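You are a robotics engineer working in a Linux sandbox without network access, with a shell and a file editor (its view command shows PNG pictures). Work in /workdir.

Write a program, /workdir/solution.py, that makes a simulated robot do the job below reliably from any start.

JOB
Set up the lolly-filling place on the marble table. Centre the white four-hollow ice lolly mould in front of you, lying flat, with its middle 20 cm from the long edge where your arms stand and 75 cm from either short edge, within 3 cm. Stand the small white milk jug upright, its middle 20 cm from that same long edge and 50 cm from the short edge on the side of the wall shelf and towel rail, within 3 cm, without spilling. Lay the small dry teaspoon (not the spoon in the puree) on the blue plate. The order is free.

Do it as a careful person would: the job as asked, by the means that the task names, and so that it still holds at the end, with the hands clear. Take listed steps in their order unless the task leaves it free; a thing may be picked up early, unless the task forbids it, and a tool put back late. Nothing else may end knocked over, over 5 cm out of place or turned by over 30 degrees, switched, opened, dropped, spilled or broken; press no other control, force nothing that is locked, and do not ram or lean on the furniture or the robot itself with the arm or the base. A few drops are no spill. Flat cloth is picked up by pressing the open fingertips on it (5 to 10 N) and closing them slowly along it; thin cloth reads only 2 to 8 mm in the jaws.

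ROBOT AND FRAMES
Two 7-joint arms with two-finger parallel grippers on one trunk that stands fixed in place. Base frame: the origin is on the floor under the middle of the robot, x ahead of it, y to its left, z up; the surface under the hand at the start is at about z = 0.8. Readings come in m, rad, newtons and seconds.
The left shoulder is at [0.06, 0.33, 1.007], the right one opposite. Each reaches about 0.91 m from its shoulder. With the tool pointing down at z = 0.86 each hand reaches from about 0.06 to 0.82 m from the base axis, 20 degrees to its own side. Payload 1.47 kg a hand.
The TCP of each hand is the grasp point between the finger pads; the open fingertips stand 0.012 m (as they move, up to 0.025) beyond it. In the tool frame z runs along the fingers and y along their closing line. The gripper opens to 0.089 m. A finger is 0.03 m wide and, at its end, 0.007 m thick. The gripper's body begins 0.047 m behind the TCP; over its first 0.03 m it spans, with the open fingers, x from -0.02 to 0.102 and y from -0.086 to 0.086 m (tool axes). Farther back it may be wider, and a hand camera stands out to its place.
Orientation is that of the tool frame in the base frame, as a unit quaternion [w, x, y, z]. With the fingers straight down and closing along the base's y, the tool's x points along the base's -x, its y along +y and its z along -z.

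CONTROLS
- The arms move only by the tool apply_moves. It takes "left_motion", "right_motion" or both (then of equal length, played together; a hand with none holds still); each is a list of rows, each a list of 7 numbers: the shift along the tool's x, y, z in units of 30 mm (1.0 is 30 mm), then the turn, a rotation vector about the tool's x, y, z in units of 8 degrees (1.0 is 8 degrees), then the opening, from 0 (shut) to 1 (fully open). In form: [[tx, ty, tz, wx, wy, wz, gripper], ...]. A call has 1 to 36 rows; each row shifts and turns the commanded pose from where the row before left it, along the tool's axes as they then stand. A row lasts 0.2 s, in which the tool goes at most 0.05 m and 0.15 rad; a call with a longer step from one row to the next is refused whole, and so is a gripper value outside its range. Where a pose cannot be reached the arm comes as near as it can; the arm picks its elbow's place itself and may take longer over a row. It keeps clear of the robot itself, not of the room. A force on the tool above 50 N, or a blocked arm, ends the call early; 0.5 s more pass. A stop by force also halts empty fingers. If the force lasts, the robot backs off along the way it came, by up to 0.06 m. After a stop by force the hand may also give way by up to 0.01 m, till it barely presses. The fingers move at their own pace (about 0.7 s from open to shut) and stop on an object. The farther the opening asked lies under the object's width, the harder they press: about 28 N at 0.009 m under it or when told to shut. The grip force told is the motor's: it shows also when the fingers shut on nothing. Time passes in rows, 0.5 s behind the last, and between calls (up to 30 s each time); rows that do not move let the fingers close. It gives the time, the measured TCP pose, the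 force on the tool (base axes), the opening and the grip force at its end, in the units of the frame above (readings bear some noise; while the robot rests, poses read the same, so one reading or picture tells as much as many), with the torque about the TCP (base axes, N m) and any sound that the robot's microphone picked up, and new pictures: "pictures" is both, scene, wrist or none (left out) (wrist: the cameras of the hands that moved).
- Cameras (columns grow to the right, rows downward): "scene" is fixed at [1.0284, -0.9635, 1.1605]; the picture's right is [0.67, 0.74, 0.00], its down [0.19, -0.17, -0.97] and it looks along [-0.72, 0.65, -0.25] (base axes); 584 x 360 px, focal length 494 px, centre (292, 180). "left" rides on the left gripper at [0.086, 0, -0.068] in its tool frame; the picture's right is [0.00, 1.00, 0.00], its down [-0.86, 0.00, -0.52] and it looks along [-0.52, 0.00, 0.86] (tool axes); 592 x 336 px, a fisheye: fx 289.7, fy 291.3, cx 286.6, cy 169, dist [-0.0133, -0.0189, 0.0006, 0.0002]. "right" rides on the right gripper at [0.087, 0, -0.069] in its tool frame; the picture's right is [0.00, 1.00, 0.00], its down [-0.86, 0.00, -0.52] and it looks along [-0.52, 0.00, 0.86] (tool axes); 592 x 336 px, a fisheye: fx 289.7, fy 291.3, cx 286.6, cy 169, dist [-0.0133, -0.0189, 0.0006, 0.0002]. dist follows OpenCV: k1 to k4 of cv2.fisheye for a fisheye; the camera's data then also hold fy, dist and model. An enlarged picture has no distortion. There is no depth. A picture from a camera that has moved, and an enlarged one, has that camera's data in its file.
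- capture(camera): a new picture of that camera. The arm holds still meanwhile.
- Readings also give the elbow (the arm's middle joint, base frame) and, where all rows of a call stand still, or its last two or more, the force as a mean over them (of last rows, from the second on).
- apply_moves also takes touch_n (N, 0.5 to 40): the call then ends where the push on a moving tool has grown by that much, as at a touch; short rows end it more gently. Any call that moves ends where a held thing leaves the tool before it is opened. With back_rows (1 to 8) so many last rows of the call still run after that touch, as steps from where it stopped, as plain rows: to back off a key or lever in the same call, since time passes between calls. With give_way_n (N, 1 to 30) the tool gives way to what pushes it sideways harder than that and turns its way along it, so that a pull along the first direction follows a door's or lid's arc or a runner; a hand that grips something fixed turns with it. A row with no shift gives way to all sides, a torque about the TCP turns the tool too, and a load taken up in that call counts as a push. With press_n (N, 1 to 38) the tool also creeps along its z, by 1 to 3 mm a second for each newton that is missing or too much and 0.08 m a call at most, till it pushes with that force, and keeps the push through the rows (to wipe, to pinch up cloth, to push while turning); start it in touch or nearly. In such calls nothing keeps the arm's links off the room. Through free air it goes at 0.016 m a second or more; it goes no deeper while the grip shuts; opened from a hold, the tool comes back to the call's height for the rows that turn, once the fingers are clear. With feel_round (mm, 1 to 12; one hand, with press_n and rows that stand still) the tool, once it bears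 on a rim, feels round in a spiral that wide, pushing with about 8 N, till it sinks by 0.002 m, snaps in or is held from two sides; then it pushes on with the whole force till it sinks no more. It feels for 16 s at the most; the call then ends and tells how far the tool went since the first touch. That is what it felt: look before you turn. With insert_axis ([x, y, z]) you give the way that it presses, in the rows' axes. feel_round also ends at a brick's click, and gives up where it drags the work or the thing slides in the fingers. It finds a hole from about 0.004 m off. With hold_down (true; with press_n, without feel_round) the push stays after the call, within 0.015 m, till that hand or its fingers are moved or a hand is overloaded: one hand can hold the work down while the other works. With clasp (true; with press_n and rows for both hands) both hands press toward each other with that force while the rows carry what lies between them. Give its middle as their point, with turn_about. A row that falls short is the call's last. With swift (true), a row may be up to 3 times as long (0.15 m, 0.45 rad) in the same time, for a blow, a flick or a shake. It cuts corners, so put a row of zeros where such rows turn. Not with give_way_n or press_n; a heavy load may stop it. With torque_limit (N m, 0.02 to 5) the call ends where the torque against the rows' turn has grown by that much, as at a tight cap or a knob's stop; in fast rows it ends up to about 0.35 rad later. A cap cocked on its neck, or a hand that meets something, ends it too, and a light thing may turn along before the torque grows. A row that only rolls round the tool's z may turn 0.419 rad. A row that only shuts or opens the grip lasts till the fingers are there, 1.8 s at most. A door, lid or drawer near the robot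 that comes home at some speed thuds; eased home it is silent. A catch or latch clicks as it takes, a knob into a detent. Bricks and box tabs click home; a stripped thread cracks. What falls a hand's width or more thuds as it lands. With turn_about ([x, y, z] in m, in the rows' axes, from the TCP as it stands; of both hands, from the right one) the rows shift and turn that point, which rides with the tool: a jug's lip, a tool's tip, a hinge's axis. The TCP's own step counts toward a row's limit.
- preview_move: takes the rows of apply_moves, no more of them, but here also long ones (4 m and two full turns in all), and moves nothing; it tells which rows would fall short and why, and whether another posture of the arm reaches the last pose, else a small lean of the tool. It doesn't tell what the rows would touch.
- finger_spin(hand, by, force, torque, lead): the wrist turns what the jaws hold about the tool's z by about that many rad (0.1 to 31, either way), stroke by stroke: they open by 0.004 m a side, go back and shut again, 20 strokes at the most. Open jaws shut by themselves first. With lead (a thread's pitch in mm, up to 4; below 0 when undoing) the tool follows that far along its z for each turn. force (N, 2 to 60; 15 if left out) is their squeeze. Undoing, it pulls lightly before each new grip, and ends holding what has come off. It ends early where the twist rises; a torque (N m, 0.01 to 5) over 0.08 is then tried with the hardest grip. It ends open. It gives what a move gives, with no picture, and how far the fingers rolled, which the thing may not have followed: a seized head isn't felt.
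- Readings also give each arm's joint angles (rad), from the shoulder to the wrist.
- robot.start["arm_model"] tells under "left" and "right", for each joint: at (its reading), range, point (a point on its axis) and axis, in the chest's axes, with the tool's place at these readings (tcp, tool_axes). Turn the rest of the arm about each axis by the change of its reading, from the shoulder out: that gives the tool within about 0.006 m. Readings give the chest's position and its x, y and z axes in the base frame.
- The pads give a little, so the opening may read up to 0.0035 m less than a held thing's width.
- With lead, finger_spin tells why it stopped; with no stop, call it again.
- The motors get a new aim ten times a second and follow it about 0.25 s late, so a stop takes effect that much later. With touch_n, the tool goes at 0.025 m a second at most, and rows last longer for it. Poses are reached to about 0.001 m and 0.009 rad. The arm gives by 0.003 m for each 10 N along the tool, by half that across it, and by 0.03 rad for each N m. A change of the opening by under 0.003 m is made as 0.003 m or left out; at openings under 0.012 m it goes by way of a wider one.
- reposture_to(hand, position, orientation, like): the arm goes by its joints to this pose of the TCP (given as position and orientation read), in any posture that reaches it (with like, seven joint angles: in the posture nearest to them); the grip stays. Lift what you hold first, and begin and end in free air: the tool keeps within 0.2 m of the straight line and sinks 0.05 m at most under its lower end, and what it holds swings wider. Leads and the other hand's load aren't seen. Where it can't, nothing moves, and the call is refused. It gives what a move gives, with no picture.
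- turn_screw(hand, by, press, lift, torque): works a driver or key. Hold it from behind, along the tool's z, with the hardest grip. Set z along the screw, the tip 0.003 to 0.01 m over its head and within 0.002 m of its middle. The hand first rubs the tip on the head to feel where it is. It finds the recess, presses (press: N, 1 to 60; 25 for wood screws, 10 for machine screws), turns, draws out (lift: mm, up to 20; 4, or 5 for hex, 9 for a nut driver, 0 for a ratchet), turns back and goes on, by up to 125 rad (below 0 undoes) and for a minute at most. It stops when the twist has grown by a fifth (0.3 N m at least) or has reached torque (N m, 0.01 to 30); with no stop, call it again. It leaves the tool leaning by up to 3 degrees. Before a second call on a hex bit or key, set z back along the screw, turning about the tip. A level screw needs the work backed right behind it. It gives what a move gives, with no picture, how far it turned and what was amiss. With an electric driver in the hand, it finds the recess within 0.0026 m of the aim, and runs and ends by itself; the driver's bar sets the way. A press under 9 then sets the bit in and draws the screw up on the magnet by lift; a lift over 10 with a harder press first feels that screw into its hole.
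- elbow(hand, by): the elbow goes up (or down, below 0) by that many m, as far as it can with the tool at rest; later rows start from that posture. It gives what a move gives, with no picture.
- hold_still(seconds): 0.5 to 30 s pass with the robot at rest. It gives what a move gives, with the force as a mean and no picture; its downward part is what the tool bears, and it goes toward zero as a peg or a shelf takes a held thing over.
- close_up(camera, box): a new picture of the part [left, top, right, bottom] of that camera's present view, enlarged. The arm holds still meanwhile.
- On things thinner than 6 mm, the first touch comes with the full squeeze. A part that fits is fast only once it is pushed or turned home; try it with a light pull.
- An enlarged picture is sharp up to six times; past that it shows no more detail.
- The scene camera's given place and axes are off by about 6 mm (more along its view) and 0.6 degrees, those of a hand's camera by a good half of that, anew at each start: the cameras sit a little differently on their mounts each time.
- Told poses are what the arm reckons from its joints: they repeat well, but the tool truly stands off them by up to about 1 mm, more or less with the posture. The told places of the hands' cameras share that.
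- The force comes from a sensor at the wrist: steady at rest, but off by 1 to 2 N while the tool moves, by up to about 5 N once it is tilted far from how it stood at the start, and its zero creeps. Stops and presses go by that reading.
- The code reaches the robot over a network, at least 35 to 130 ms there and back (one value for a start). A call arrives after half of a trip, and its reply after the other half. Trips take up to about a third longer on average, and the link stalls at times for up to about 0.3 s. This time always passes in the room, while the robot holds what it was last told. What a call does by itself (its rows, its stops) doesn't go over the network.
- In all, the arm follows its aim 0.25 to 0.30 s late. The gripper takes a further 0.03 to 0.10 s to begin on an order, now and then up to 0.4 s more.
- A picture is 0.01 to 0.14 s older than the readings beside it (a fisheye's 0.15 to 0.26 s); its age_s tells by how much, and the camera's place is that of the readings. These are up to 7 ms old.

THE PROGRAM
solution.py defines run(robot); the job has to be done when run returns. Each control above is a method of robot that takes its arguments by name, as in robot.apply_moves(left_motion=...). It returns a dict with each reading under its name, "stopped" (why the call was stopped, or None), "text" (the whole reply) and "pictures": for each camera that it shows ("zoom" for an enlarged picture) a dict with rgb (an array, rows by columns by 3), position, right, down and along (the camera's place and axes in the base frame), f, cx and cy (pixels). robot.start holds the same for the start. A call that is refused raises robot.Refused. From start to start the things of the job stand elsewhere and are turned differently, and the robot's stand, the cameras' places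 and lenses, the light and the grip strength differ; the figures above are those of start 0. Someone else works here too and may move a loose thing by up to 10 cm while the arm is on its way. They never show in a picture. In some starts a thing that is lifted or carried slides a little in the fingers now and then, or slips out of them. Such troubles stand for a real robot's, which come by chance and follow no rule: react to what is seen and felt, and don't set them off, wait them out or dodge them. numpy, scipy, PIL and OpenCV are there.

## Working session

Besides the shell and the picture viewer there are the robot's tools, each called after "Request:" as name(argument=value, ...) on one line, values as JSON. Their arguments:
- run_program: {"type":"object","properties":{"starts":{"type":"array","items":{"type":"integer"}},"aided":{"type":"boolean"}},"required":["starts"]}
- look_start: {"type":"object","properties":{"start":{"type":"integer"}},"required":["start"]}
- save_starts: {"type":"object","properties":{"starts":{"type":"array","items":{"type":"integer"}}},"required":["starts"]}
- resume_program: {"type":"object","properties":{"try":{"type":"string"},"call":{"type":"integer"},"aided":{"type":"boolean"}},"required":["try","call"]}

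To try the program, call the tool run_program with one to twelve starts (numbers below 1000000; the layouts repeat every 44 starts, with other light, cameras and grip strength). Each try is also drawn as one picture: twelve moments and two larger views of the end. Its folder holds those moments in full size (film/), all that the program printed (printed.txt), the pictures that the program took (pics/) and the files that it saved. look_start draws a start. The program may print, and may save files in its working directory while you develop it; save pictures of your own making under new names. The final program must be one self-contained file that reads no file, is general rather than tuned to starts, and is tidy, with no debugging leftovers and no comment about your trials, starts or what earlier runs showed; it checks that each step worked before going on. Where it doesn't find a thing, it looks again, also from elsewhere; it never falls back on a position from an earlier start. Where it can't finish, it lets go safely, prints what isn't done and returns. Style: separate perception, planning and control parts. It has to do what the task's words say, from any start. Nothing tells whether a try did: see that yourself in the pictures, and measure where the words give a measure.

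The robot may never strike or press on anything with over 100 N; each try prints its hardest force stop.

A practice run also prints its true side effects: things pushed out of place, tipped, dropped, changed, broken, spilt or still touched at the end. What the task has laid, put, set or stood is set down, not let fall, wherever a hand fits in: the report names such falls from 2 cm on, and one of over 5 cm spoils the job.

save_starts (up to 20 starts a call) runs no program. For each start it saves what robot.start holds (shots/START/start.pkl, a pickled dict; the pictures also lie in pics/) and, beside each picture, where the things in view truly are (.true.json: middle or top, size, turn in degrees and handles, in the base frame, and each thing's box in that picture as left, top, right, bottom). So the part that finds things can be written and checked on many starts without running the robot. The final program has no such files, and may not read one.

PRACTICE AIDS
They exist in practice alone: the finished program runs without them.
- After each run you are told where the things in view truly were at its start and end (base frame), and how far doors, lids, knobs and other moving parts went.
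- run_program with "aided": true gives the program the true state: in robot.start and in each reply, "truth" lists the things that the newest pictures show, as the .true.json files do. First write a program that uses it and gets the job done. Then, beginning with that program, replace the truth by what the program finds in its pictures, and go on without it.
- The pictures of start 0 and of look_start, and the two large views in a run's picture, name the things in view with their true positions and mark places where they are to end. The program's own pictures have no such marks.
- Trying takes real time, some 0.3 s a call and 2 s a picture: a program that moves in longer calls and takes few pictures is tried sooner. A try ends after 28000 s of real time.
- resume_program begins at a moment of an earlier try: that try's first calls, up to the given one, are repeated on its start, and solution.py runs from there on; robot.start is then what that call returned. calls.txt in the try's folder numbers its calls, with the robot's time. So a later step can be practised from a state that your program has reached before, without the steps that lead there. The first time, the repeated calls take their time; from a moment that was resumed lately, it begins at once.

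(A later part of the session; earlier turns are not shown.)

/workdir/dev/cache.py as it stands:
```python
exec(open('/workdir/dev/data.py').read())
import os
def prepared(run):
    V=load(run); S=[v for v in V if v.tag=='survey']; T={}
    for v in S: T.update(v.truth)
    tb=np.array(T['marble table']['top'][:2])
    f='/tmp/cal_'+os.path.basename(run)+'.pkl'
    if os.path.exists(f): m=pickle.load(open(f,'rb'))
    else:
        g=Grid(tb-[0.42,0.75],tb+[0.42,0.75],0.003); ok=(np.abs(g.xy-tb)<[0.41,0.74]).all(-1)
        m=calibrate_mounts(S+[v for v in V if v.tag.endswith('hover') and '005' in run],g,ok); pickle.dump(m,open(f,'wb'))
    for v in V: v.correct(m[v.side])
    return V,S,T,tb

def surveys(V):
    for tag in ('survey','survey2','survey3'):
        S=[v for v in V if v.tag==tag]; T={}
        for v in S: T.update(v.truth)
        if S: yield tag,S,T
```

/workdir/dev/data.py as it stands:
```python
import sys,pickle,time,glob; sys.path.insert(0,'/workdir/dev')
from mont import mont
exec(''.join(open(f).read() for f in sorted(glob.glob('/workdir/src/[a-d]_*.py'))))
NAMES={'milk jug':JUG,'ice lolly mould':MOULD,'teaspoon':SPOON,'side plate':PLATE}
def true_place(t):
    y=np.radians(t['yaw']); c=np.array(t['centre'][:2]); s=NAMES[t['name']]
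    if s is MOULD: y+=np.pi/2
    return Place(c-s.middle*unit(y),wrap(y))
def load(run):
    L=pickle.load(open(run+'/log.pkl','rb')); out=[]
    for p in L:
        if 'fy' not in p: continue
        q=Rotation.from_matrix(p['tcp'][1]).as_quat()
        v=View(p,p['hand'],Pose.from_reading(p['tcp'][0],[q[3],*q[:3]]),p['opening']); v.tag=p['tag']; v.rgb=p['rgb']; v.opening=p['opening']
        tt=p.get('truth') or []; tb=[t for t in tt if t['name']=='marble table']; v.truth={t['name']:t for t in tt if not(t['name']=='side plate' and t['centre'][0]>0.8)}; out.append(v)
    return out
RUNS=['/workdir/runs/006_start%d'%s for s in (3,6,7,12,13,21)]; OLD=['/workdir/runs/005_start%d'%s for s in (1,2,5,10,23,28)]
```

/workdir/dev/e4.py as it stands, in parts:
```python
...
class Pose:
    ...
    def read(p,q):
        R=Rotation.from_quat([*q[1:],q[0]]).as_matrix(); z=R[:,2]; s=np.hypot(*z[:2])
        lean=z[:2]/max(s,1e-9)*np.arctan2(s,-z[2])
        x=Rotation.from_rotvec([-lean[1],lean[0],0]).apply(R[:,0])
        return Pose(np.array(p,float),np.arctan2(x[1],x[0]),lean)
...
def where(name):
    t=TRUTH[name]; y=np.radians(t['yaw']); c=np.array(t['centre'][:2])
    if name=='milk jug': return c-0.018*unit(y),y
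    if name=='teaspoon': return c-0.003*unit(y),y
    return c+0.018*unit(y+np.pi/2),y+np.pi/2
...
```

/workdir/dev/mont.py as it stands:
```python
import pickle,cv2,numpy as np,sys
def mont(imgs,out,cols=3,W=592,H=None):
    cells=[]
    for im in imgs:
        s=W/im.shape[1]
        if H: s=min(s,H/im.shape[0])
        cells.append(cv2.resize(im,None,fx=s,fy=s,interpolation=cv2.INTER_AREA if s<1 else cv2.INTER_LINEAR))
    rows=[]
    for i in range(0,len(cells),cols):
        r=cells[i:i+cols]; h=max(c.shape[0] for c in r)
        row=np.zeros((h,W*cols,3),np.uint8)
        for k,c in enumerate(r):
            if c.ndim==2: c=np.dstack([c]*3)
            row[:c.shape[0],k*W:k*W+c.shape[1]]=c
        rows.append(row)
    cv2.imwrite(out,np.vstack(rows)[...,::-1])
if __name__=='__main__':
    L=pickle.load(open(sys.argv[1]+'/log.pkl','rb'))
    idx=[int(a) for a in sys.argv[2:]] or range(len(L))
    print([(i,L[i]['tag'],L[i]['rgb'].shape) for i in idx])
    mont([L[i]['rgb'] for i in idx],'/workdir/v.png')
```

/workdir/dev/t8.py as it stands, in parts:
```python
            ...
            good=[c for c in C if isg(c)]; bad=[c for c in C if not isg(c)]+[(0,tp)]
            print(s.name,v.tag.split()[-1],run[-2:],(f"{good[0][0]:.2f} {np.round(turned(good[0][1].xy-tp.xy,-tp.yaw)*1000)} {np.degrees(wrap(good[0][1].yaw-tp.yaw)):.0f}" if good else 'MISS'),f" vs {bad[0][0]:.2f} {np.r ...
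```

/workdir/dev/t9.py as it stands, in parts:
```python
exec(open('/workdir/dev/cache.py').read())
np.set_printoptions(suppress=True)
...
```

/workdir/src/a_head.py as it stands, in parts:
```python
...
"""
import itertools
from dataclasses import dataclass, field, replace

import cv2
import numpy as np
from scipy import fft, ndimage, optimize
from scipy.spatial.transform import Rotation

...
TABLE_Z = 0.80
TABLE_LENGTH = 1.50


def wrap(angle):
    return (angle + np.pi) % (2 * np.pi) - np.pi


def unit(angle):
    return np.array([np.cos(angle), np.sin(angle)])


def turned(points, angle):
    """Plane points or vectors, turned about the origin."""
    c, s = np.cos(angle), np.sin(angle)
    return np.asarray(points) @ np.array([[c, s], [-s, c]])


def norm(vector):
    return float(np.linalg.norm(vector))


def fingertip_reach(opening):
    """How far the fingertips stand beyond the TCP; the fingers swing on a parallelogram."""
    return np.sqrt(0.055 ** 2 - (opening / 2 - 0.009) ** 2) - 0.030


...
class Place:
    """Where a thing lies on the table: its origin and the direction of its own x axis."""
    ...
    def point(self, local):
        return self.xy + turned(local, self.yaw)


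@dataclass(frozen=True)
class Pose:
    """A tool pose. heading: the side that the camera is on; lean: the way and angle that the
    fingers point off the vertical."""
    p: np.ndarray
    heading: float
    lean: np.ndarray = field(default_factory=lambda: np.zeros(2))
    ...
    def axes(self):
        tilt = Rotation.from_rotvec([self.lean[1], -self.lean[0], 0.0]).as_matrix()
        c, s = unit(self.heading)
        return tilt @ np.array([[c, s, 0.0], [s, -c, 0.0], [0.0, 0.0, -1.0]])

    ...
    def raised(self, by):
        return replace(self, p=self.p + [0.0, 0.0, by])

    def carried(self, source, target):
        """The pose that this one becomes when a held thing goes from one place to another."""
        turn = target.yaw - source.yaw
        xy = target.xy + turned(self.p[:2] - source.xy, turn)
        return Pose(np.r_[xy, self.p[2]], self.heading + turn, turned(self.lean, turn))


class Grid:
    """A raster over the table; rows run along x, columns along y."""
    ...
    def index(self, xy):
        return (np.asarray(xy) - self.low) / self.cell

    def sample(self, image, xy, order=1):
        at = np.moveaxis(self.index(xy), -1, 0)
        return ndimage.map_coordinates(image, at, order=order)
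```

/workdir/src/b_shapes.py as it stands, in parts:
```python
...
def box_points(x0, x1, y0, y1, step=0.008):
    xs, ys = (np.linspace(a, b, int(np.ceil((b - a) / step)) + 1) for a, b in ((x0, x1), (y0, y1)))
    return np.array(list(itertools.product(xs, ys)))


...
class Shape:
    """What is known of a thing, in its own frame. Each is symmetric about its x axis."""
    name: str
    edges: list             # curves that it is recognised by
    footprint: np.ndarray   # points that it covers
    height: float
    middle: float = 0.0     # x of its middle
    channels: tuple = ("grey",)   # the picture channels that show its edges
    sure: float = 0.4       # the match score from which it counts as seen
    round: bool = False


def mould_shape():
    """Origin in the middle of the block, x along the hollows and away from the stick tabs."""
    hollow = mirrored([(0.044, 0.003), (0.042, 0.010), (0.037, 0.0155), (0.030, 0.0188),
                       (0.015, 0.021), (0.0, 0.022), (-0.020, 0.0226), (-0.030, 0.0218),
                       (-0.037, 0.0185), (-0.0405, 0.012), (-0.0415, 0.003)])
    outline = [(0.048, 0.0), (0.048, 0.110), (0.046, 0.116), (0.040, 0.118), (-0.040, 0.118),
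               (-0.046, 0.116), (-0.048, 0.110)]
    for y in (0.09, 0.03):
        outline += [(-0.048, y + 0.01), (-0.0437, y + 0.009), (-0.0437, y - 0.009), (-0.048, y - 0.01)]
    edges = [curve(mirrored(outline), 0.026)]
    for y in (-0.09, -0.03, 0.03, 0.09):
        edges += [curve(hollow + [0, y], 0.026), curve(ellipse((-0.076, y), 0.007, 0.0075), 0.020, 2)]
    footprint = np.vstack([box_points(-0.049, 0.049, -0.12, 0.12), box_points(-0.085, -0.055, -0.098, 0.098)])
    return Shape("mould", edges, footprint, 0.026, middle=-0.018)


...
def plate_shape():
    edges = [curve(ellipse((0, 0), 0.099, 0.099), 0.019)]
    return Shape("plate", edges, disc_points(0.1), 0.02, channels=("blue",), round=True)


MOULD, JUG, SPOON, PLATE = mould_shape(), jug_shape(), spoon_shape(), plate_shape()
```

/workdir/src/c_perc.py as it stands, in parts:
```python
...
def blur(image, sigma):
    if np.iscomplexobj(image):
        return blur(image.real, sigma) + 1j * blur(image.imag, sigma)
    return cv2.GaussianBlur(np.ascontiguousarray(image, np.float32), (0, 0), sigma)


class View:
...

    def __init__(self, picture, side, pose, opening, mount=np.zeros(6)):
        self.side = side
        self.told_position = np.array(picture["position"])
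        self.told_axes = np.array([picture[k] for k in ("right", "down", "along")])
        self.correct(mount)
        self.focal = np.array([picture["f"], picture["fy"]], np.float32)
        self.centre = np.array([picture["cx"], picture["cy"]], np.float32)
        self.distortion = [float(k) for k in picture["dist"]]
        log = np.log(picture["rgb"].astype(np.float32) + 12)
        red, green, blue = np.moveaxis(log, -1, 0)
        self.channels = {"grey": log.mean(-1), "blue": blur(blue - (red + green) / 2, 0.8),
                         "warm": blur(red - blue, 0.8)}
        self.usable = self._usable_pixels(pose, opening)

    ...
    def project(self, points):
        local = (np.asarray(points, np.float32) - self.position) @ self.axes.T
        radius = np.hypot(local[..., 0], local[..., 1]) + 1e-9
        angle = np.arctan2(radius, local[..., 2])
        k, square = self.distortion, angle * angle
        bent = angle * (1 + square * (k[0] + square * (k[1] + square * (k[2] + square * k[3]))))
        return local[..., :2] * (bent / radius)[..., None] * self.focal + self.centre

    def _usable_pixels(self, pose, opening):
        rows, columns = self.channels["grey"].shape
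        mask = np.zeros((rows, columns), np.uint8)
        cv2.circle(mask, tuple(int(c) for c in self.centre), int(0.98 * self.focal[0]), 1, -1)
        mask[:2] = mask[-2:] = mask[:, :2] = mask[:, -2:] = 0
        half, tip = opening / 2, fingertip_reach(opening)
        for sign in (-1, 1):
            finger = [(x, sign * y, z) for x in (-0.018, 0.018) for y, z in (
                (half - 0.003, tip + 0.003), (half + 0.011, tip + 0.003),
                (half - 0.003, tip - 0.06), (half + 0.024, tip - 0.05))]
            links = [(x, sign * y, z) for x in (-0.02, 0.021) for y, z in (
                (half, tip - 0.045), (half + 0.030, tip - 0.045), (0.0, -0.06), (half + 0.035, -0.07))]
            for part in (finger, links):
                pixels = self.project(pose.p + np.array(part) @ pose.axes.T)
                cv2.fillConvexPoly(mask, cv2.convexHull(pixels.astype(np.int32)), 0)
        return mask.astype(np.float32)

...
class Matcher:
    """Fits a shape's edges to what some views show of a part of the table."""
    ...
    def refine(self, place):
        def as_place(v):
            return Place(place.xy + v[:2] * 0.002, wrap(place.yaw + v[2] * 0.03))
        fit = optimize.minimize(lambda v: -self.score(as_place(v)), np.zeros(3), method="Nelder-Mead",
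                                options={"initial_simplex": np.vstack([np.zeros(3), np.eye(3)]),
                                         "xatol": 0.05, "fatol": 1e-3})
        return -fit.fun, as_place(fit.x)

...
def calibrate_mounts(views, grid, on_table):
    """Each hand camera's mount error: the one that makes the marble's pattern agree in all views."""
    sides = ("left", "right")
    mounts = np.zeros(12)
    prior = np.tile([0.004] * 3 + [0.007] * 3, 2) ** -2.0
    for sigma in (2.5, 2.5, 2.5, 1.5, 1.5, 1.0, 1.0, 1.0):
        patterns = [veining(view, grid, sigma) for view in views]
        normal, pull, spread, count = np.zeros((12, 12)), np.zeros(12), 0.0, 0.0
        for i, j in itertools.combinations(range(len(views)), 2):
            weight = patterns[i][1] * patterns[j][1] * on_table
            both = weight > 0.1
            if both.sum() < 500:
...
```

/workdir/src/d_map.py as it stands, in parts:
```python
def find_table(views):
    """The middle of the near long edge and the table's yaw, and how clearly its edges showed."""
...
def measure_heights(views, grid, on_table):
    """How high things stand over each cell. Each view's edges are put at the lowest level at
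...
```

```bash
cd /workdir; python3 - <<'E'
p='src/b_shapes.py'; s=open(p).read()
a=s.index('    middle: float = 0.0'); b=s.index('def mould_shape')
s=s[:a]+'''    middle: float = 0.0           # x of the middle of its outline
    channels: tuple = ("grey",)   # the picture channels that show its edges
    tint: float = 0.0             # how much bluer it is than the marble
    round: bool = False

    @property
    def radius(self):
        return float(np.hypot(*self.footprint.T).max())


'''+s[b:]
s=s.replace('channels=("blue",), round=True','channels=("blue",), tint=0.2, round=True')
open(p,'w').write(s)
p='src/a_head.py'; s=open(p).read()
s=s.replace('from scipy import fft, ndimage, optimize','from scipy import fft, ndimage, optimize, sparse').replace('from scipy.spatial','from scipy.sparse.csgraph import dijkstra\nfrom scipy.spatial').replace('import itertools\n','import itertools\nfrom collections import Counter\n')
s=s.replace('''TABLE_LENGTH = 1.50
''','''TABLE_LENGTH = 1.50
WORK_DEPTH = 0.80   # how far from the near edge the table is mapped
SIDES = {"right": -1, "left": 1}
''')
s=s.replace('''        return self.xy + turned(local, self.yaw)
''','''        return self.xy + turned(local, self.yaw)

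    def local(self, xy):
        return turned(xy - self.xy, -self.yaw)

    def agrees(self, other, along, across, turn):
        x, y = self.local(other.xy)
        return abs(x) < along and abs(y) < across and abs(wrap(other.yaw - self.yaw)) < turn
''')
open(p,'w').write(s)
p='src/c_perc.py'; s=open(p).read()
s=s.replace('''    def _usable_pixels(self''','''    def values(self, channel, xy, height):
        """The channel's values at those of the points that the picture shows."""
        pixels = self.project(np.c_[xy, np.full(len(xy), TABLE_Z + height)])[None]
        shown = cv2.remap(self.usable, pixels, None, cv2.INTER_NEAREST) > 0
        return cv2.remap(self.channels[channel], pixels, None, cv2.INTER_LINEAR)[shown]

    def _usable_pixels(self''')
s=s.replace('''    sides = ("left", "right")
''','''    sides = list(SIDES)
''')
s=s.replace('opening, mount=np.zeros(6)):','opening, mount):')
open(p,'w').write(s)
p='dev/data.py'; s=open(p).read()
s=s.replace("p['opening']); v.tag","p['opening'],np.zeros(6)); v.tag").replace('[a-d]_','[a-f]_')
open(p,'w').write(s)
E
cat > src/e_scene.py <<'E'

SURE_MATCH = 0.50     # the score from which one close picture settles where a thing is
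LIKELY_MATCH = 0.30   # the same for several pictures from different sides


class Scene:
    """What is known of the table: its frame, where the job's things are, how high the rest stands."""

    def __init__(self, table):
        self.table = table
        self.places, self.scores = {}, {}
        self.grid = self._table_grid(0.004, 0.06)
        self.clutter = np.zeros(self.grid.shape)

    def _table_grid(self, cell, border):
        corners = self.table.point(box_points(0, WORK_DEPTH, -TABLE_LENGTH / 2, TABLE_LENGTH / 2, 2.0))
        return Grid(corners.min(0) - border, corners.max(0) + border, cell)

    def on_table(self, xy, margin=0.0):
        x, y = np.moveaxis(self.table.local(xy), -1, 0)
        return (x > margin) & (x < WORK_DEPTH) & (np.abs(y) < TABLE_LENGTH / 2 - margin)

    def calibrate(self, views):
        grid = self._table_grid(0.003, 0.0)
        return calibrate_mounts(views, grid, self.on_table(grid.xy, 0.01))

    def take_stock(self, views):
        """Find the job's things anywhere on the table, and map everything else."""
        self.clutter = measure_heights(views, self.grid, self.on_table(self.grid.xy, 0.02))
        self.places = {}
        grid = self._table_grid(0.0025, 0.1)
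        for shape in (PLATE, MOULD, JUG, SPOON):
            if self._pick_match(shape, views, grid, self.on_table(grid.xy, 0.03), LIKELY_MATCH):
                self.clutter[self.cover(shape, 0.025) & (self.clutter < shape.height + 0.02)] = 0.0

    def find_near(self, shape, views, radius):
        """Find a thing again around its last place; tells whether it was found."""
        grid, allowed = self._window(shape, radius)
        return self._pick_match(shape, views, grid, allowed, SURE_MATCH if len(views) == 1 else LIKELY_MATCH)

    def is_unmoved(self, shape, view):
        """Whether a picture from just above a thing still shows it at its place."""
        grid, allowed = self._window(shape, 0.13)
        matcher = Matcher(shape, [view], grid, self._floor(shape))
        score, place = matcher.refine(self.places[shape])
        rival, _ = matcher.candidates(allowed, 2)[0]
        return self.places[shape].agrees(place, 0.02, 0.006, 0.15) and score > max(rival - 0.1, 0.4 * self.scores[shape])

    def _window(self, shape, radius):
        centre = self.places[shape].xy
        size = radius + shape.radius + 0.04
        grid = Grid(centre - size, centre + size, 0.002)
        return grid, (np.linalg.norm(grid.xy - centre, axis=-1) < radius) & self.on_table(grid.xy, 0.02)

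    def _floor(self, shape):
        on_plate = (shape is SPOON and {SPOON, PLATE} <= set(self.places)
                    and norm(self.places[SPOON].xy - self.places[PLATE].xy) < PLATE.radius)
        return 0.007 if on_plate else 0.0

    def _pick_match(self, shape, views, grid, allowed, least):
        """Note the candidate whose edges and colour fit best, if its edges fit well enough."""
        candidates = Matcher(shape, views, grid, self._floor(shape)).candidates(allowed, 6)
        score, place = max(candidates, key=lambda c: c[0] - self._colour_misfit(shape, views, c[1]))
        if score >= least:
            self.places[shape], self.scores[shape] = place, score
        return score >= least

    def _colour_misfit(self, shape, views, place):
        bare = self.grid.xy[self.on_table(self.grid.xy, 0.02) & ~self.cover(PLATE, 0.02)][::20]
        misfits = [0.0]
        for view in views:
            marble, own = view.values("blue", bare, 0.0), view.values("blue", place.point(shape.footprint), 0.7 * shape.height)
            if len(marble) > 20:
                misfits += list(np.abs(own - np.median(marble) - shape.tint))
        return max(np.mean(misfits) - 0.12, 0.0)

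    def cover(self, shape, margin=0.0):
        """The cells under a thing, or within a margin of it."""
        if shape not in self.places:
            return np.zeros(self.grid.shape, bool)
        free = np.ones(self.grid.shape, np.uint8)
        cells = np.rint(self.grid.index(self.places[shape].point(shape.footprint))).astype(int)
        free[tuple(np.clip(cells, 0, np.array(self.grid.shape) - 1).T)] = 0
        return cv2.distanceTransform(free, cv2.DIST_L2, 5) * self.grid.cell < margin + 0.006

    def heights(self, *without):
        """How high things stand over each cell, leaving out the given ones."""
        others = [self.cover(shape) * shape.height for shape in self.places if shape not in without]
        return np.max([self.clutter, *others], axis=0)
E
cat > src/f_plan.py <<'E'

# ======================================================================================
# Planning
# ======================================================================================

HOVER = 0.14          # height over a grasp from which the hand looks, comes and goes
FULL_STRETCH = 0.632  # the farthest that the wrist goes from the shoulder
WRIST_TURN = 2.55     # how far the hand may turn from pointing its camera away from the shoulder
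MAP_NOISE = 0.012     # heights up to this may be no more than a shadow
OVERFLY = 0.035       # things up to this height may be carried over; higher ones are gone round


@dataclass(frozen=True)
class Handling:
    """How a thing is taken and carried. The hand's heading lies along the thing's x axis."""
    opening: float    # of the jaws on the way down
    squeeze: float    # the opening asked for the grip
    width: tuple      # what the jaws may read when they hold it
    points: tuple     # x of the spots to grip, best first
    depth: float      # height of the fingertips in the grip; 0 is found by touch
    pitch: int        # the most that the hand may lean along the thing, in degrees
    roll: int         # the same across it
    looks: tuple      # heights over the grasp at which the aim is checked
    lift: float       # clearance under it on the way
    speed: float
    guard: float = None   # the push that stops a carry


HANDLING = {
    SPOON: Handling(0.022, 0.0, (0.0012, 0.013), (0.004, -0.012, -0.035), 0.0, 25, 33, (0.06, 0.02), 0.010, 0.10),
    MOULD: Handling(0.040, 0.0, (0.010, 0.030), (0.0,), 0.012, 30, 6, (0.07, 0.028), 0.014, 0.08),
    JUG: Handling(0.089, 0.05, (0.055, 0.075), (0.0,), 0.075, 15, 0, (0.075, 0.045), 0.014, 0.025, 4.0),
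}


@dataclass(frozen=True)
class Grasp:
    side: str
    choice: tuple   # tells this way of gripping from the others
    pose: Pose      # as if the thing lay on the bare table
    floor: float    # the height of what it may lie on
    cost: float


@dataclass(frozen=True)
class Transfer:
    grasp: Grasp
    route: list     # (place, lift) from where the thing lies to where it is set down
    final: bool     # whether that is its goal, rather than a spot for the other hand to take over
    cost: float


def shoulder(side):
    return np.array([0.06, 0.33 * SIDES[side], 1.007])


def azimuth(side, position):
    offset = position[..., :2] - shoulder(side)[:2]
    return np.arctan2(offset[..., 1], offset[..., 0])


def stretch(side, position, fingers):
    """The wrist's distance from the shoulder, for TCP positions and the fingers' direction."""
    back = shoulder(side) - (position - 0.247 * fingers)
    along = back @ fingers
    return np.hypot(np.linalg.norm(back - along[..., None] * fingers, axis=-1) - 0.076, along)


def within_reach(side, pose, spare=0.0):
    """Whether the arm reaches a pose, and the hover above it; pose.p may be many positions."""
    fingers = pose.axes[:, 2]
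    far = np.maximum(stretch(side, pose.p, fingers), stretch(side, pose.raised(HOVER).p, fingers))
    return (far < FULL_STRETCH - spare) & (np.abs(wrap(pose.heading - azimuth(side, pose.p))) < WRIST_TURN)


def hand_points(pose, opening):
    """Points on the hand's underside, as x, y and height; the first twelve are the fingertips."""
    half, tip = opening / 2, fingertip_reach(opening)
    tips = [(x, sign * y, tip) for x in (-0.015, 0, 0.015) for sign in (-1, 1) for y in (half, half + 0.007)]
    links = [(x, sign * (half + 0.032), tip - 0.03) for x in (-0.02, 0, 0.02) for sign in (-1, 1)]
    body = [(x, y, -0.029) for x, y in box_points(-0.02, 0.102, -0.04, 0.04, 0.02)]
    housing = [(x, y, -0.045) for x, y in box_points(-0.035, 0.035, -0.08, 0.08, 0.025)]
    return pose.p - [0, 0, TABLE_Z] + np.array(tips + links + body + housing) @ pose.axes.T


def intrusion(scene, heights, points):
    """How far the deepest of some points lies under the top of what stands there."""
    return float((scene.grid.sample(heights, points[:, :2], 0) - points[:, 2]).max())


def grasp_pose(handling, place, x, flip, pitch, roll):
    heading = place.yaw + flip
    pose = Pose(np.zeros(3), heading, turned(np.radians([pitch, roll]), heading))
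    drop = np.abs(pose.axes[2, :2]) @ [0.015, handling.opening / 2 + 0.007]
    tips = np.r_[place.point((x, 0.0)), TABLE_Z + max(handling.depth + drop / 2, drop)]
    return replace(pose, p=tips - fingertip_reach(handling.opening) * pose.axes[:, 2])


def grasp_options(scene, shape, failures):
    """For each arm and each way round, the best grasp that it reaches with the hand clear."""
    handling, place = HANDLING[shape], scene.places[shape]
    heights = scene.heights(shape)
    bases = (PLATE, MOULD) if shape is SPOON else ()
    floors = sum(scene.cover(base) * base.height for base in bases) + np.zeros(scene.grid.shape)
    leans = sorted((0.02 * abs(pitch) + 0.07 * abs(roll) + 0.003 * roll ** 2, pitch, roll)
                   for pitch in range(-handling.pitch, handling.pitch + 1, 5)
                   for roll in range(-handling.roll, handling.roll + 1, 3))
    for side, flip in itertools.product(SIDES, (0.0, np.pi)):
        options = []
        for rank, x in enumerate(handling.points):
            choice = (side, flip, x)
            for cost, pitch, roll in leans:
                pose = grasp_pose(handling, place, x, flip, pitch, roll)
                if not within_reach(side, pose):
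                    continue
                tips = hand_points(pose, handling.opening)[:12, :2]
                floor = float(scene.grid.sample(floors, tips, 0).max())
                spot_floor = float(scene.grid.sample(floors, place.point([(x, 0.0)]), 0)[0])
                if intrusion(scene, heights, hand_points(pose.raised(floor), handling.opening)) < MAP_NOISE:
                    twist = abs(wrap(pose.heading - azimuth(side, pose.p)))
                    cost += 0.3 * rank + 0.05 * twist + 20 * floor + 60 * (floor - spot_floor) + failures[choice]
                    options.append(Grasp(side, choice, pose, floor, cost))
                    break
        if options:
            yield min(options, key=lambda grasp: grasp.cost)


def goal_point(scene, shape):
    """Where a thing's middle is to be. The wall shelf and towel rail are on the robot's right."""
    if shape is SPOON:
        return scene.places[PLATE].xy
    return scene.table.point((0.20, 0.0 if shape is MOULD else 0.50 - TABLE_LENGTH / 2))


def is_done(scene, shape):
    if shape not in scene.places or (shape is SPOON and PLATE not in scene.places):
        return False
    middle = scene.places[shape].point((shape.middle / 2, 0.0))
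    return norm(middle - goal_point(scene, shape)) < (0.028 if shape is SPOON else 0.013)


def goal_places(scene, shape):
    """The (place, cost) options at a thing's goal. The goal comes half way between the middle of its
    body and that of its whole outline; the mould is best laid square to the table's edge."""
    first = scene.table.yaw if shape is MOULD else scene.places[shape].yaw
    for step in range(24):
        yaw = first + step * np.pi / 12
        askew = shape is MOULD and step % 12 != 0
        yield Place(goal_point(scene, shape) - shape.middle / 2 * unit(yaw), yaw), 1.0 * askew


class RouteMap:
    """The cheapest ways to carry a gripped thing over a lattice of shifts and turns. They keep low
    and over bare table where they can, so that a thing that slips comes to no harm."""
    STEP, TURN = 0.02, np.pi / 12

    def __init__(self, scene, shape, grasp):
        self.scene, self.shape, self.grasp = scene, shape, grasp
        self.source, self.handling = scene.places[shape], HANDLING[shape]
        hand = hand_points(grasp.pose, self.handling.opening)
        outline = shape.footprint[::3 if len(shape.footprint) > 200 else 1]
        self.load = np.vstack([np.c_[outline, np.zeros(len(outline))], np.c_[self.source.local(hand[:, :2]), hand[:, 2]]])

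        self.heights = np.where(scene.on_table(scene.grid.xy), scene.heights(shape), OVERFLY + 0.01)
        widened = ndimage.maximum_filter(self.heights, 7)
        self.tall = np.where(widened > OVERFLY, widened, 0.0)
        self.low = np.where(ndimage.maximum_filter(self.heights, 15) > OVERFLY, 0.0, widened)

        cells = np.floor((self.source.xy - scene.grid.low) / self.STEP)
        self.lattice = Grid(self.source.xy - cells * self.STEP, scene.grid.xy[-1, -1], self.STEP)
        self.turns = self.TURN * np.arange(-12, 13)
        self._spread()

    def _obstruction(self, xy, yaw):
        """The height to be cleared at these places, and how many points run into something tall."""
        at = xy[..., None, :] + turned(self.load[:, :2], yaw)
        low, tall = (self.scene.grid.sample(image, at, 0) - self.load[:, 2] for image in (self.low, self.tall))
        return low.max(-1).clip(0), (tall > self.handling.lift).sum(-1)

    def _toll(self, turn, overlap_allowed):
        """The cost of a metre's way at each lattice point, with the thing turned so far."""
        pose = self.grasp.pose.carried(self.source, Place(np.zeros(2), self.source.yaw + turn))
        pose = replace(pose, p=pose.p + np.dstack([self.lattice.xy, np.zeros(self.lattice.shape)]))
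        distance = np.linalg.norm(pose.p[..., :2] - shoulder(self.grasp.side)[:2], axis=-1)
        usable = within_reach(self.grasp.side, pose, -0.004) & self.scene.on_table(self.lattice.xy)
        height, overlap = np.zeros((2, *self.lattice.shape))
        height[usable], overlap[usable] = self._obstruction(self.lattice.xy[usable], self.source.yaw + turn)
        toll = (height / 0.008) ** 2 + 5 * (overlap > 0) + overlap + 100 * (0.24 - distance).clip(0)
        return np.where(usable & (overlap <= overlap_allowed), 1 + toll / 2 + blur(toll, 1.5) / 2, np.inf)

    def _spread(self):
        _, overlap = self._obstruction(self.source.xy, self.source.yaw)
        toll = np.array([self._toll(turn, overlap + 4) for turn in self.turns])
        self.nodes = np.arange(toll.size).reshape(toll.shape)
        starts, ends, costs = [], [], []
        for step in list(itertools.product((-1, 0, 1), repeat=3))[14:]:
            here, there = (tuple(slice(max(0, sign * s), n + min(0, sign * s)) for s, n in zip(step, toll.shape))
                           for sign in (-1, 1))
            cost = norm(step) * self.STEP * (toll[here] + toll[there]) / 2
            open_way = np.isfinite(cost)
            starts.append(self.nodes[here][open_way])
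            ends.append(self.nodes[there][open_way])
            costs.append(cost[open_way])
        graph = sparse.csr_matrix((np.concatenate(costs), (np.concatenate(starts), np.concatenate(ends))), (toll.size,) * 2)
        self.costs, self.before = dijkstra(graph, False, self._node(self.source), return_predecessors=True)

    def _node(self, place):
        turn = np.abs(self.turns - wrap(place.yaw - self.source.yaw)).argmin()
        cell = np.clip(np.rint(self.lattice.index(place.xy)).astype(int), 0, np.array(self.lattice.shape) - 1)
        return self.nodes[(turn, *cell)]

    def _has_room(self, place, heights, floor):
        points = np.c_[place.point(self.load[:, :2]), self.load[:, 2] + floor]
        return intrusion(self.scene, heights, points) < MAP_NOISE + 0.004

    def to_goal(self):
        """The best transfer straight to the thing's goal, or None."""
        heights = self.scene.heights(self.shape, *([PLATE] if self.shape is SPOON else []))
        options = [(self.costs[self._node(place)] + extra, place) for place, extra in goal_places(self.scene, self.shape)
                   if self._has_room(place, heights, 0.005 if self.shape is SPOON else 0.0)]
        cost, place = min(options, key=lambda option: option[0], default=(np.inf, None))
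        return Transfer(self.grasp, self._route(place), True, self.grasp.cost + cost) if np.isfinite(cost) else None

    def to_handover(self):
        """The best transfer to an open spot from which an upright hand can go on to the goal, or None."""
        goal, xy = goal_point(self.scene, self.shape), self.lattice.xy
        down = np.array([0.0, 0.0, -1.0])
        spots = np.dstack([xy, np.full(self.lattice.shape, self.grasp.pose.p[2] + HOVER)])
        handy = np.zeros(self.lattice.shape, bool)
        for side in SIDES:
            if stretch(side, np.r_[goal, spots[0, 0, 2]], down) < FULL_STRETCH:
                handy |= stretch(side, spots, down) < FULL_STRETCH - 0.04
        room = ndimage.distance_transform_edt(self.heights < MAP_NOISE) * self.scene.grid.cell
        room = self.scene.grid.sample(room, xy) - self.shape.radius
        usable = handy & (room > 0.015) & (np.linalg.norm(xy - self.source.xy, axis=-1) > 0.06)
        onward = 2.5 + np.linalg.norm(xy - goal, axis=-1) + 10 * (0.06 - room).clip(0)
        costs = self.costs.reshape(self.nodes.shape) + np.where(usable, onward, np.inf)
        turn, *cell = np.unravel_index(costs.argmin(), costs.shape)
        if not np.isfinite(costs.min()):
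            return None
        place = Place(xy[tuple(cell)].astype(float), self.source.yaw + self.turns[turn])
        return Transfer(self.grasp, self._route(place), False, self.grasp.cost + costs.min())

    def _route(self, target):
        steps, node = [], self._node(target)
        while node >= 0:
            turn, *cell = np.unravel_index(node, self.nodes.shape)
            steps.append([*self.lattice.xy[tuple(cell)], self.source.yaw + self.turns[turn]])
            node = self.before[node]
        steps[0] = [*target.xy, steps[0][2] + wrap(target.yaw - steps[0][2])]
        steps = np.array([[*self.source.xy, self.source.yaw]] + steps[-2:0:-1] + steps[:1])
        for _ in range(3):
            steps[1:-1] = (steps[:-2] + 2 * steps[1:-1] + steps[2:]) / 4
        height, overlap = np.array([self._obstruction(step[:2], step[2]) for step in steps], float).T
        lifts = ndimage.maximum_filter1d(height, 3) + self.handling.lift * np.where(overlap > 12, 0.4, 1.0)
        return [(Place(step[:2], step[2]), lift) for step, lift in zip(steps, lifts)]


def plan_transfer(scene, shape, failures):
    """The best way to bring a thing to its goal or nearer to it, or None."""
    best = None
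    for grasp in sorted(grasp_options(scene, shape, failures), key=lambda grasp: grasp.cost):
        if best and grasp.cost > best.grasp.cost + (1.0 if best.final else 2.0):
            break
        routes = RouteMap(scene, shape, grasp)
        for transfer in (routes.to_goal(), routes.to_handover()):
            if transfer and (best is None or transfer.cost < best.cost):
                best = transfer
    return best


def camera_pose(position, heading, lean):
    pose = Pose(np.zeros(3), np.radians(heading), np.radians(lean) * unit(np.radians(heading)))
    return replace(pose, p=np.array(position) - pose.axes @ [0.086, 0.0, -0.068])


def survey_poses(side, shift=(0.0, 0.0, 0.0)):
    """Poses from which an arm sees its half of the table; the first two show the near part."""
    s = SIDES[side]
    stations = [((0.34, 0.20, 1.22), -90, 25), ((0.42, 0.12, 1.30), 0, 20), ((0.62, 0.10, 1.30), 0, 31),
                ((0.72, 0.42, 1.27), 0, 34), ((0.58, 0.30, 1.17), 90, 12), ((0.42, 0.55, 1.30), 0, 20)]
    return [camera_pose(np.add(position, shift) * [1, s, 1], heading * s, lean) for position, heading, lean in stations]


def viewing_poses(side, xy):
    """Poses that show one spot of the table from three sides."""
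    outward = azimuth(side, xy)
    for turn in (-1.3, 0.0, 1.3):
        for lean in np.radians(np.arange(0, 45, 5)):
            pose = Pose(np.zeros(3), outward + turn, lean * unit(outward))
            pose = replace(pose, p=np.r_[xy, TABLE_Z] - 0.23 * pose.axes[:, 2])
            if stretch(side, pose.p, pose.axes[:, 2]) < FULL_STRETCH:
                yield pose
                break


def parking_pose(side):
    return Pose(np.array([0.33, 0.58 * SIDES[side], 1.10]), 0.7 * SIDES[side])
E
cat > dev/t10.py <<'E'
exec(open('/workdir/dev/cache.py').read())
np.set_printoptions(suppress=True,precision=3)
def draw(sc,shape,T):
    H=sc.heights(); im=cv2.applyColorMap((H/0.12*255).clip(0,255).astype(np.uint8),cv2.COLORMAP_JET)[...,::-1]*(H>0)[...,None].astype(np.uint8)
    im=cv2.resize(im,None,fx=2,fy=2)
    if T:
        px=lambda xy: tuple((sc.grid.index(xy)*2)[::-1].astype(int).tolist())
        for k,(p,l) in enumerate(T.route):
            hull=cv2.convexHull(np.array([px(q) for q in p.point(shape.footprint)]))
            if k%3==0 or k==len(T.route)-1: cv2.polylines(im,[hull],True,(255,255,255) if l<0.018 else (255,0,0))
        P=T.grasp.pose; cv2.line(im,px(P.p[:2]),px(P.p[:2]+0.1*unit(P.heading)),(255,0,255),2)
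    return im[::-1,::-1][:,150:-130]
ims=[]
if __name__=='__main__':
  for run in RUNS[:4]:
    f='/tmp/sc_'+os.path.basename(run)
    V,S,T,tb=prepared(run)
    t=time.time(); sc=Scene(find_table(S)[0]); sc.take_stock(S); print(time.time()-t,{s.name:(round(sc.scores[s],2),p.xy-tb) for s,p in sc.places.items()})
    for shape in (SPOON,SPOON,MOULD,JUG):
        if is_done(sc,shape): ims.append(draw(sc,shape,None)); continue
        t=time.time(); P=plan_transfer(sc,shape,Counter())
        print(shape.name,f'{time.time()-t:.1f}s',P and (P.grasp.choice,np.degrees(turned(P.grasp.pose.lean,-P.grasp.pose.heading)),round(P.grasp.cost,2),P.final,round(P.cost,2),np.array([l for _,l in P.route])))
        ims.append(draw(sc,shape,P))
        if P: sc.places[shape]=P.route[-1][0]
  mont(ims,'v.png',4,400)
E
python3 dev/t10.py
```

```text
10.545106887817383 {'plate': (np.float64(0.94), array([-0.219,  0.28 ])), 'mould': (np.float64(0.62), array([ 0.017, -0.085])), 'jug': (np.float64(0.63), array([-0.3  , -0.401])), 'teaspoon': (np.float64(0.65), array([ 0.051, -0.249]))}
teaspoon 0.9s (('left', 0.0, -0.035), array([25.,  6.]), np.float64(1.67), True, np.float64(3.97), array([0.014, 0.014, 0.01 , 0.01 , 0.01 , 0.01 , 0.01 , 0.01 , 0.01 ,
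       0.01 , 0.01 , 0.01 , 0.01 , 0.01 , 0.01 , 0.01 , 0.01 , 0.01 ,
       0.01 , 0.01 , 0.01 , 0.01 , 0.01 , 0.01 , 0.01 , 0.01 , 0.01 ,
       0.01 , 0.01 , 0.01 , 0.01 , 0.026, 0.03 , 0.03 , 0.03 , 0.03 ,
       0.03 , 0.03 , 0.03 ]))
mould 1.1s (('left', 0.0, 0.0), array([0., 0.]), np.float64(0.01), True, np.float64(0.64), array([0.014, 0.019, 0.019, 0.019, 0.019, 0.019, 0.019, 0.019, 0.019,
       0.019, 0.019, 0.019, 0.014, 0.014, 0.014]))
jug 0.5s (('right', 0.0, 0.0), array([0., 0.]), np.float64(0.07), True, np.float64(0.38), array([0.014, 0.014, 0.014, 0.014, 0.014, 0.014, 0.014, 0.014, 0.014,
       0.014]))
10.660154104232788 {'plate': (np.float64(0.96), array([-0.217,  0.278])), 'mould': (np.float64(0.62), array([ 0.016, -0.086])), 'jug': (np.float64(0.65), array([-0.302, -0.401])), 'teaspoon': (np.float64(0.69), array([ 0.049, -0.25 ]))}
teaspoon 0.5s (('right', 3.141592653589793, 0.004), array([0., 0.]), np.float64(0.07), False, np.float64(4.05), array([0.01, 0.01, 0.01, 0.01, 0.01, 0.01, 0.01, 0.01, 0.01, 0.01, 0.01,
       0.01, 0.01, 0.01, 0.01, 0.01, 0.01, 0.01, 0.01, 0.01]))
teaspoon 0.6s (('left', 3.141592653589793, 0.004), array([0., 0.]), np.float64(0.02), True, np.float64(1.33), array([0.01, 0.01, 0.01, 0.01, 0.01, 0.01, 0.01, 0.01, 0.01, 0.01, 0.01,
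       0.01, 0.01, 0.01, 0.03, 0.03, 0.03, 0.03, 0.03, 0.03, 0.03, 0.03]))
mould 0.9s (('right', 0.0, 0.0), array([5., 0.]), np.float64(0.16), True, np.float64(0.76), array([0.014, 0.014, 0.024, 0.024, 0.024, 0.014, 0.014, 0.014, 0.014,
       0.014, 0.014, 0.014, 0.014, 0.014, 0.014, 0.014, 0.014]))
jug 0.5s (('right', 0.0, 0.0), array([0., 0.]), np.float64(0.07), True, np.float64(0.31), array([0.014, 0.014, 0.014, 0.014, 0.014, 0.014, 0.014, 0.014, 0.014]))
10.29353404045105 {'plate': (np.float64(0.95), array([-0.22 ,  0.277])), 'mould': (np.float64(0.61), array([ 0.015, -0.086])), 'jug': (np.float64(0.64), array([-0.301, -0.399])), 'teaspoon': (np.float64(0.62), array([ 0.05 , -0.248]))}
teaspoon 0.8s (('left', 0.0, 0.004), array([20.,  0.]), np.float64(0.45), True, np.float64(2.86), array([0.01, 0.01, 0.01, 0.01, 0.01, 0.01, 0.01, 0.01, 0.01, 0.01, 0.01,
       0.01, 0.01, 0.01, 0.01, 0.01, 0.01, 0.01, 0.01, 0.01, 0.01, 0.01,
       0.01, 0.01, 0.01, 0.01, 0.01, 0.01, 0.01, 0.01, 0.01, 0.03, 0.03,
       0.03, 0.03, 0.03, 0.03, 0.03, 0.03]))
mould 1.0s (('left', 0.0, 0.0), array([0., 0.]), np.float64(0.02), True, np.float64(0.84), array([0.014, 0.014, 0.014, 0.024, 0.024, 0.024, 0.014, 0.014, 0.014,
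       0.014, 0.014, 0.014, 0.014, 0.014, 0.014, 0.014, 0.014, 0.014]))
jug 0.7s (('left', 0.0, 0.0), array([0., 0.]), np.float64(0.02), True, np.float64(0.36), array([0.014, 0.014, 0.014, 0.014, 0.014, 0.014, 0.014, 0.014, 0.014,
       0.014]))
10.410341024398804 {'plate': (np.float64(0.88), array([-0.217,  0.279])), 'mould': (np.float64(0.6), array([ 0.016, -0.085])), 'jug': (np.float64(0.55), array([-0.302, -0.4  ])), 'teaspoon': (np.float64(0.54), array([ 0.05 , -0.249]))}
teaspoon 0.5s (('right', 3.141592653589793, 0.004), array([0., 0.]), np.float64(0.07), False, np.float64(4.02), array([0.01, 0.01, 0.01, 0.01, 0.01, 0.01, 0.01, 0.01, 0.01, 0.01, 0.01,
       0.01, 0.01, 0.01, 0.01, 0.01, 0.01, 0.01, 0.01]))
teaspoon 0.7s (('left', 3.141592653589793, 0.004), array([0., 0.]), np.float64(0.05), True, np.float64(1.42), array([0.01, 0.01, 0.01, 0.01, 0.01, 0.01, 0.01, 0.01, 0.01, 0.01, 0.01,
       0.01, 0.01, 0.01, 0.01, 0.01, 0.03, 0.03, 0.03, 0.03, 0.03, 0.03,
       0.03, 0.03]))
mould 1.1s (('right', 0.0, 0.0), array([0., 0.]), np.float64(0.06), True, np.float64(0.55), array([0.019, 0.019, 0.019, 0.019, 0.019, 0.019, 0.019, 0.019, 0.019,
       0.019, 0.019, 0.014, 0.014]))
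jug 0.5s (('right', 0.0, 0.0), array([0., 0.]), np.float64(0.06), True, np.float64(0.32), array([0.014, 0.014, 0.014, 0.014, 0.014, 0.014, 0.014, 0.014, 0.014]))
```

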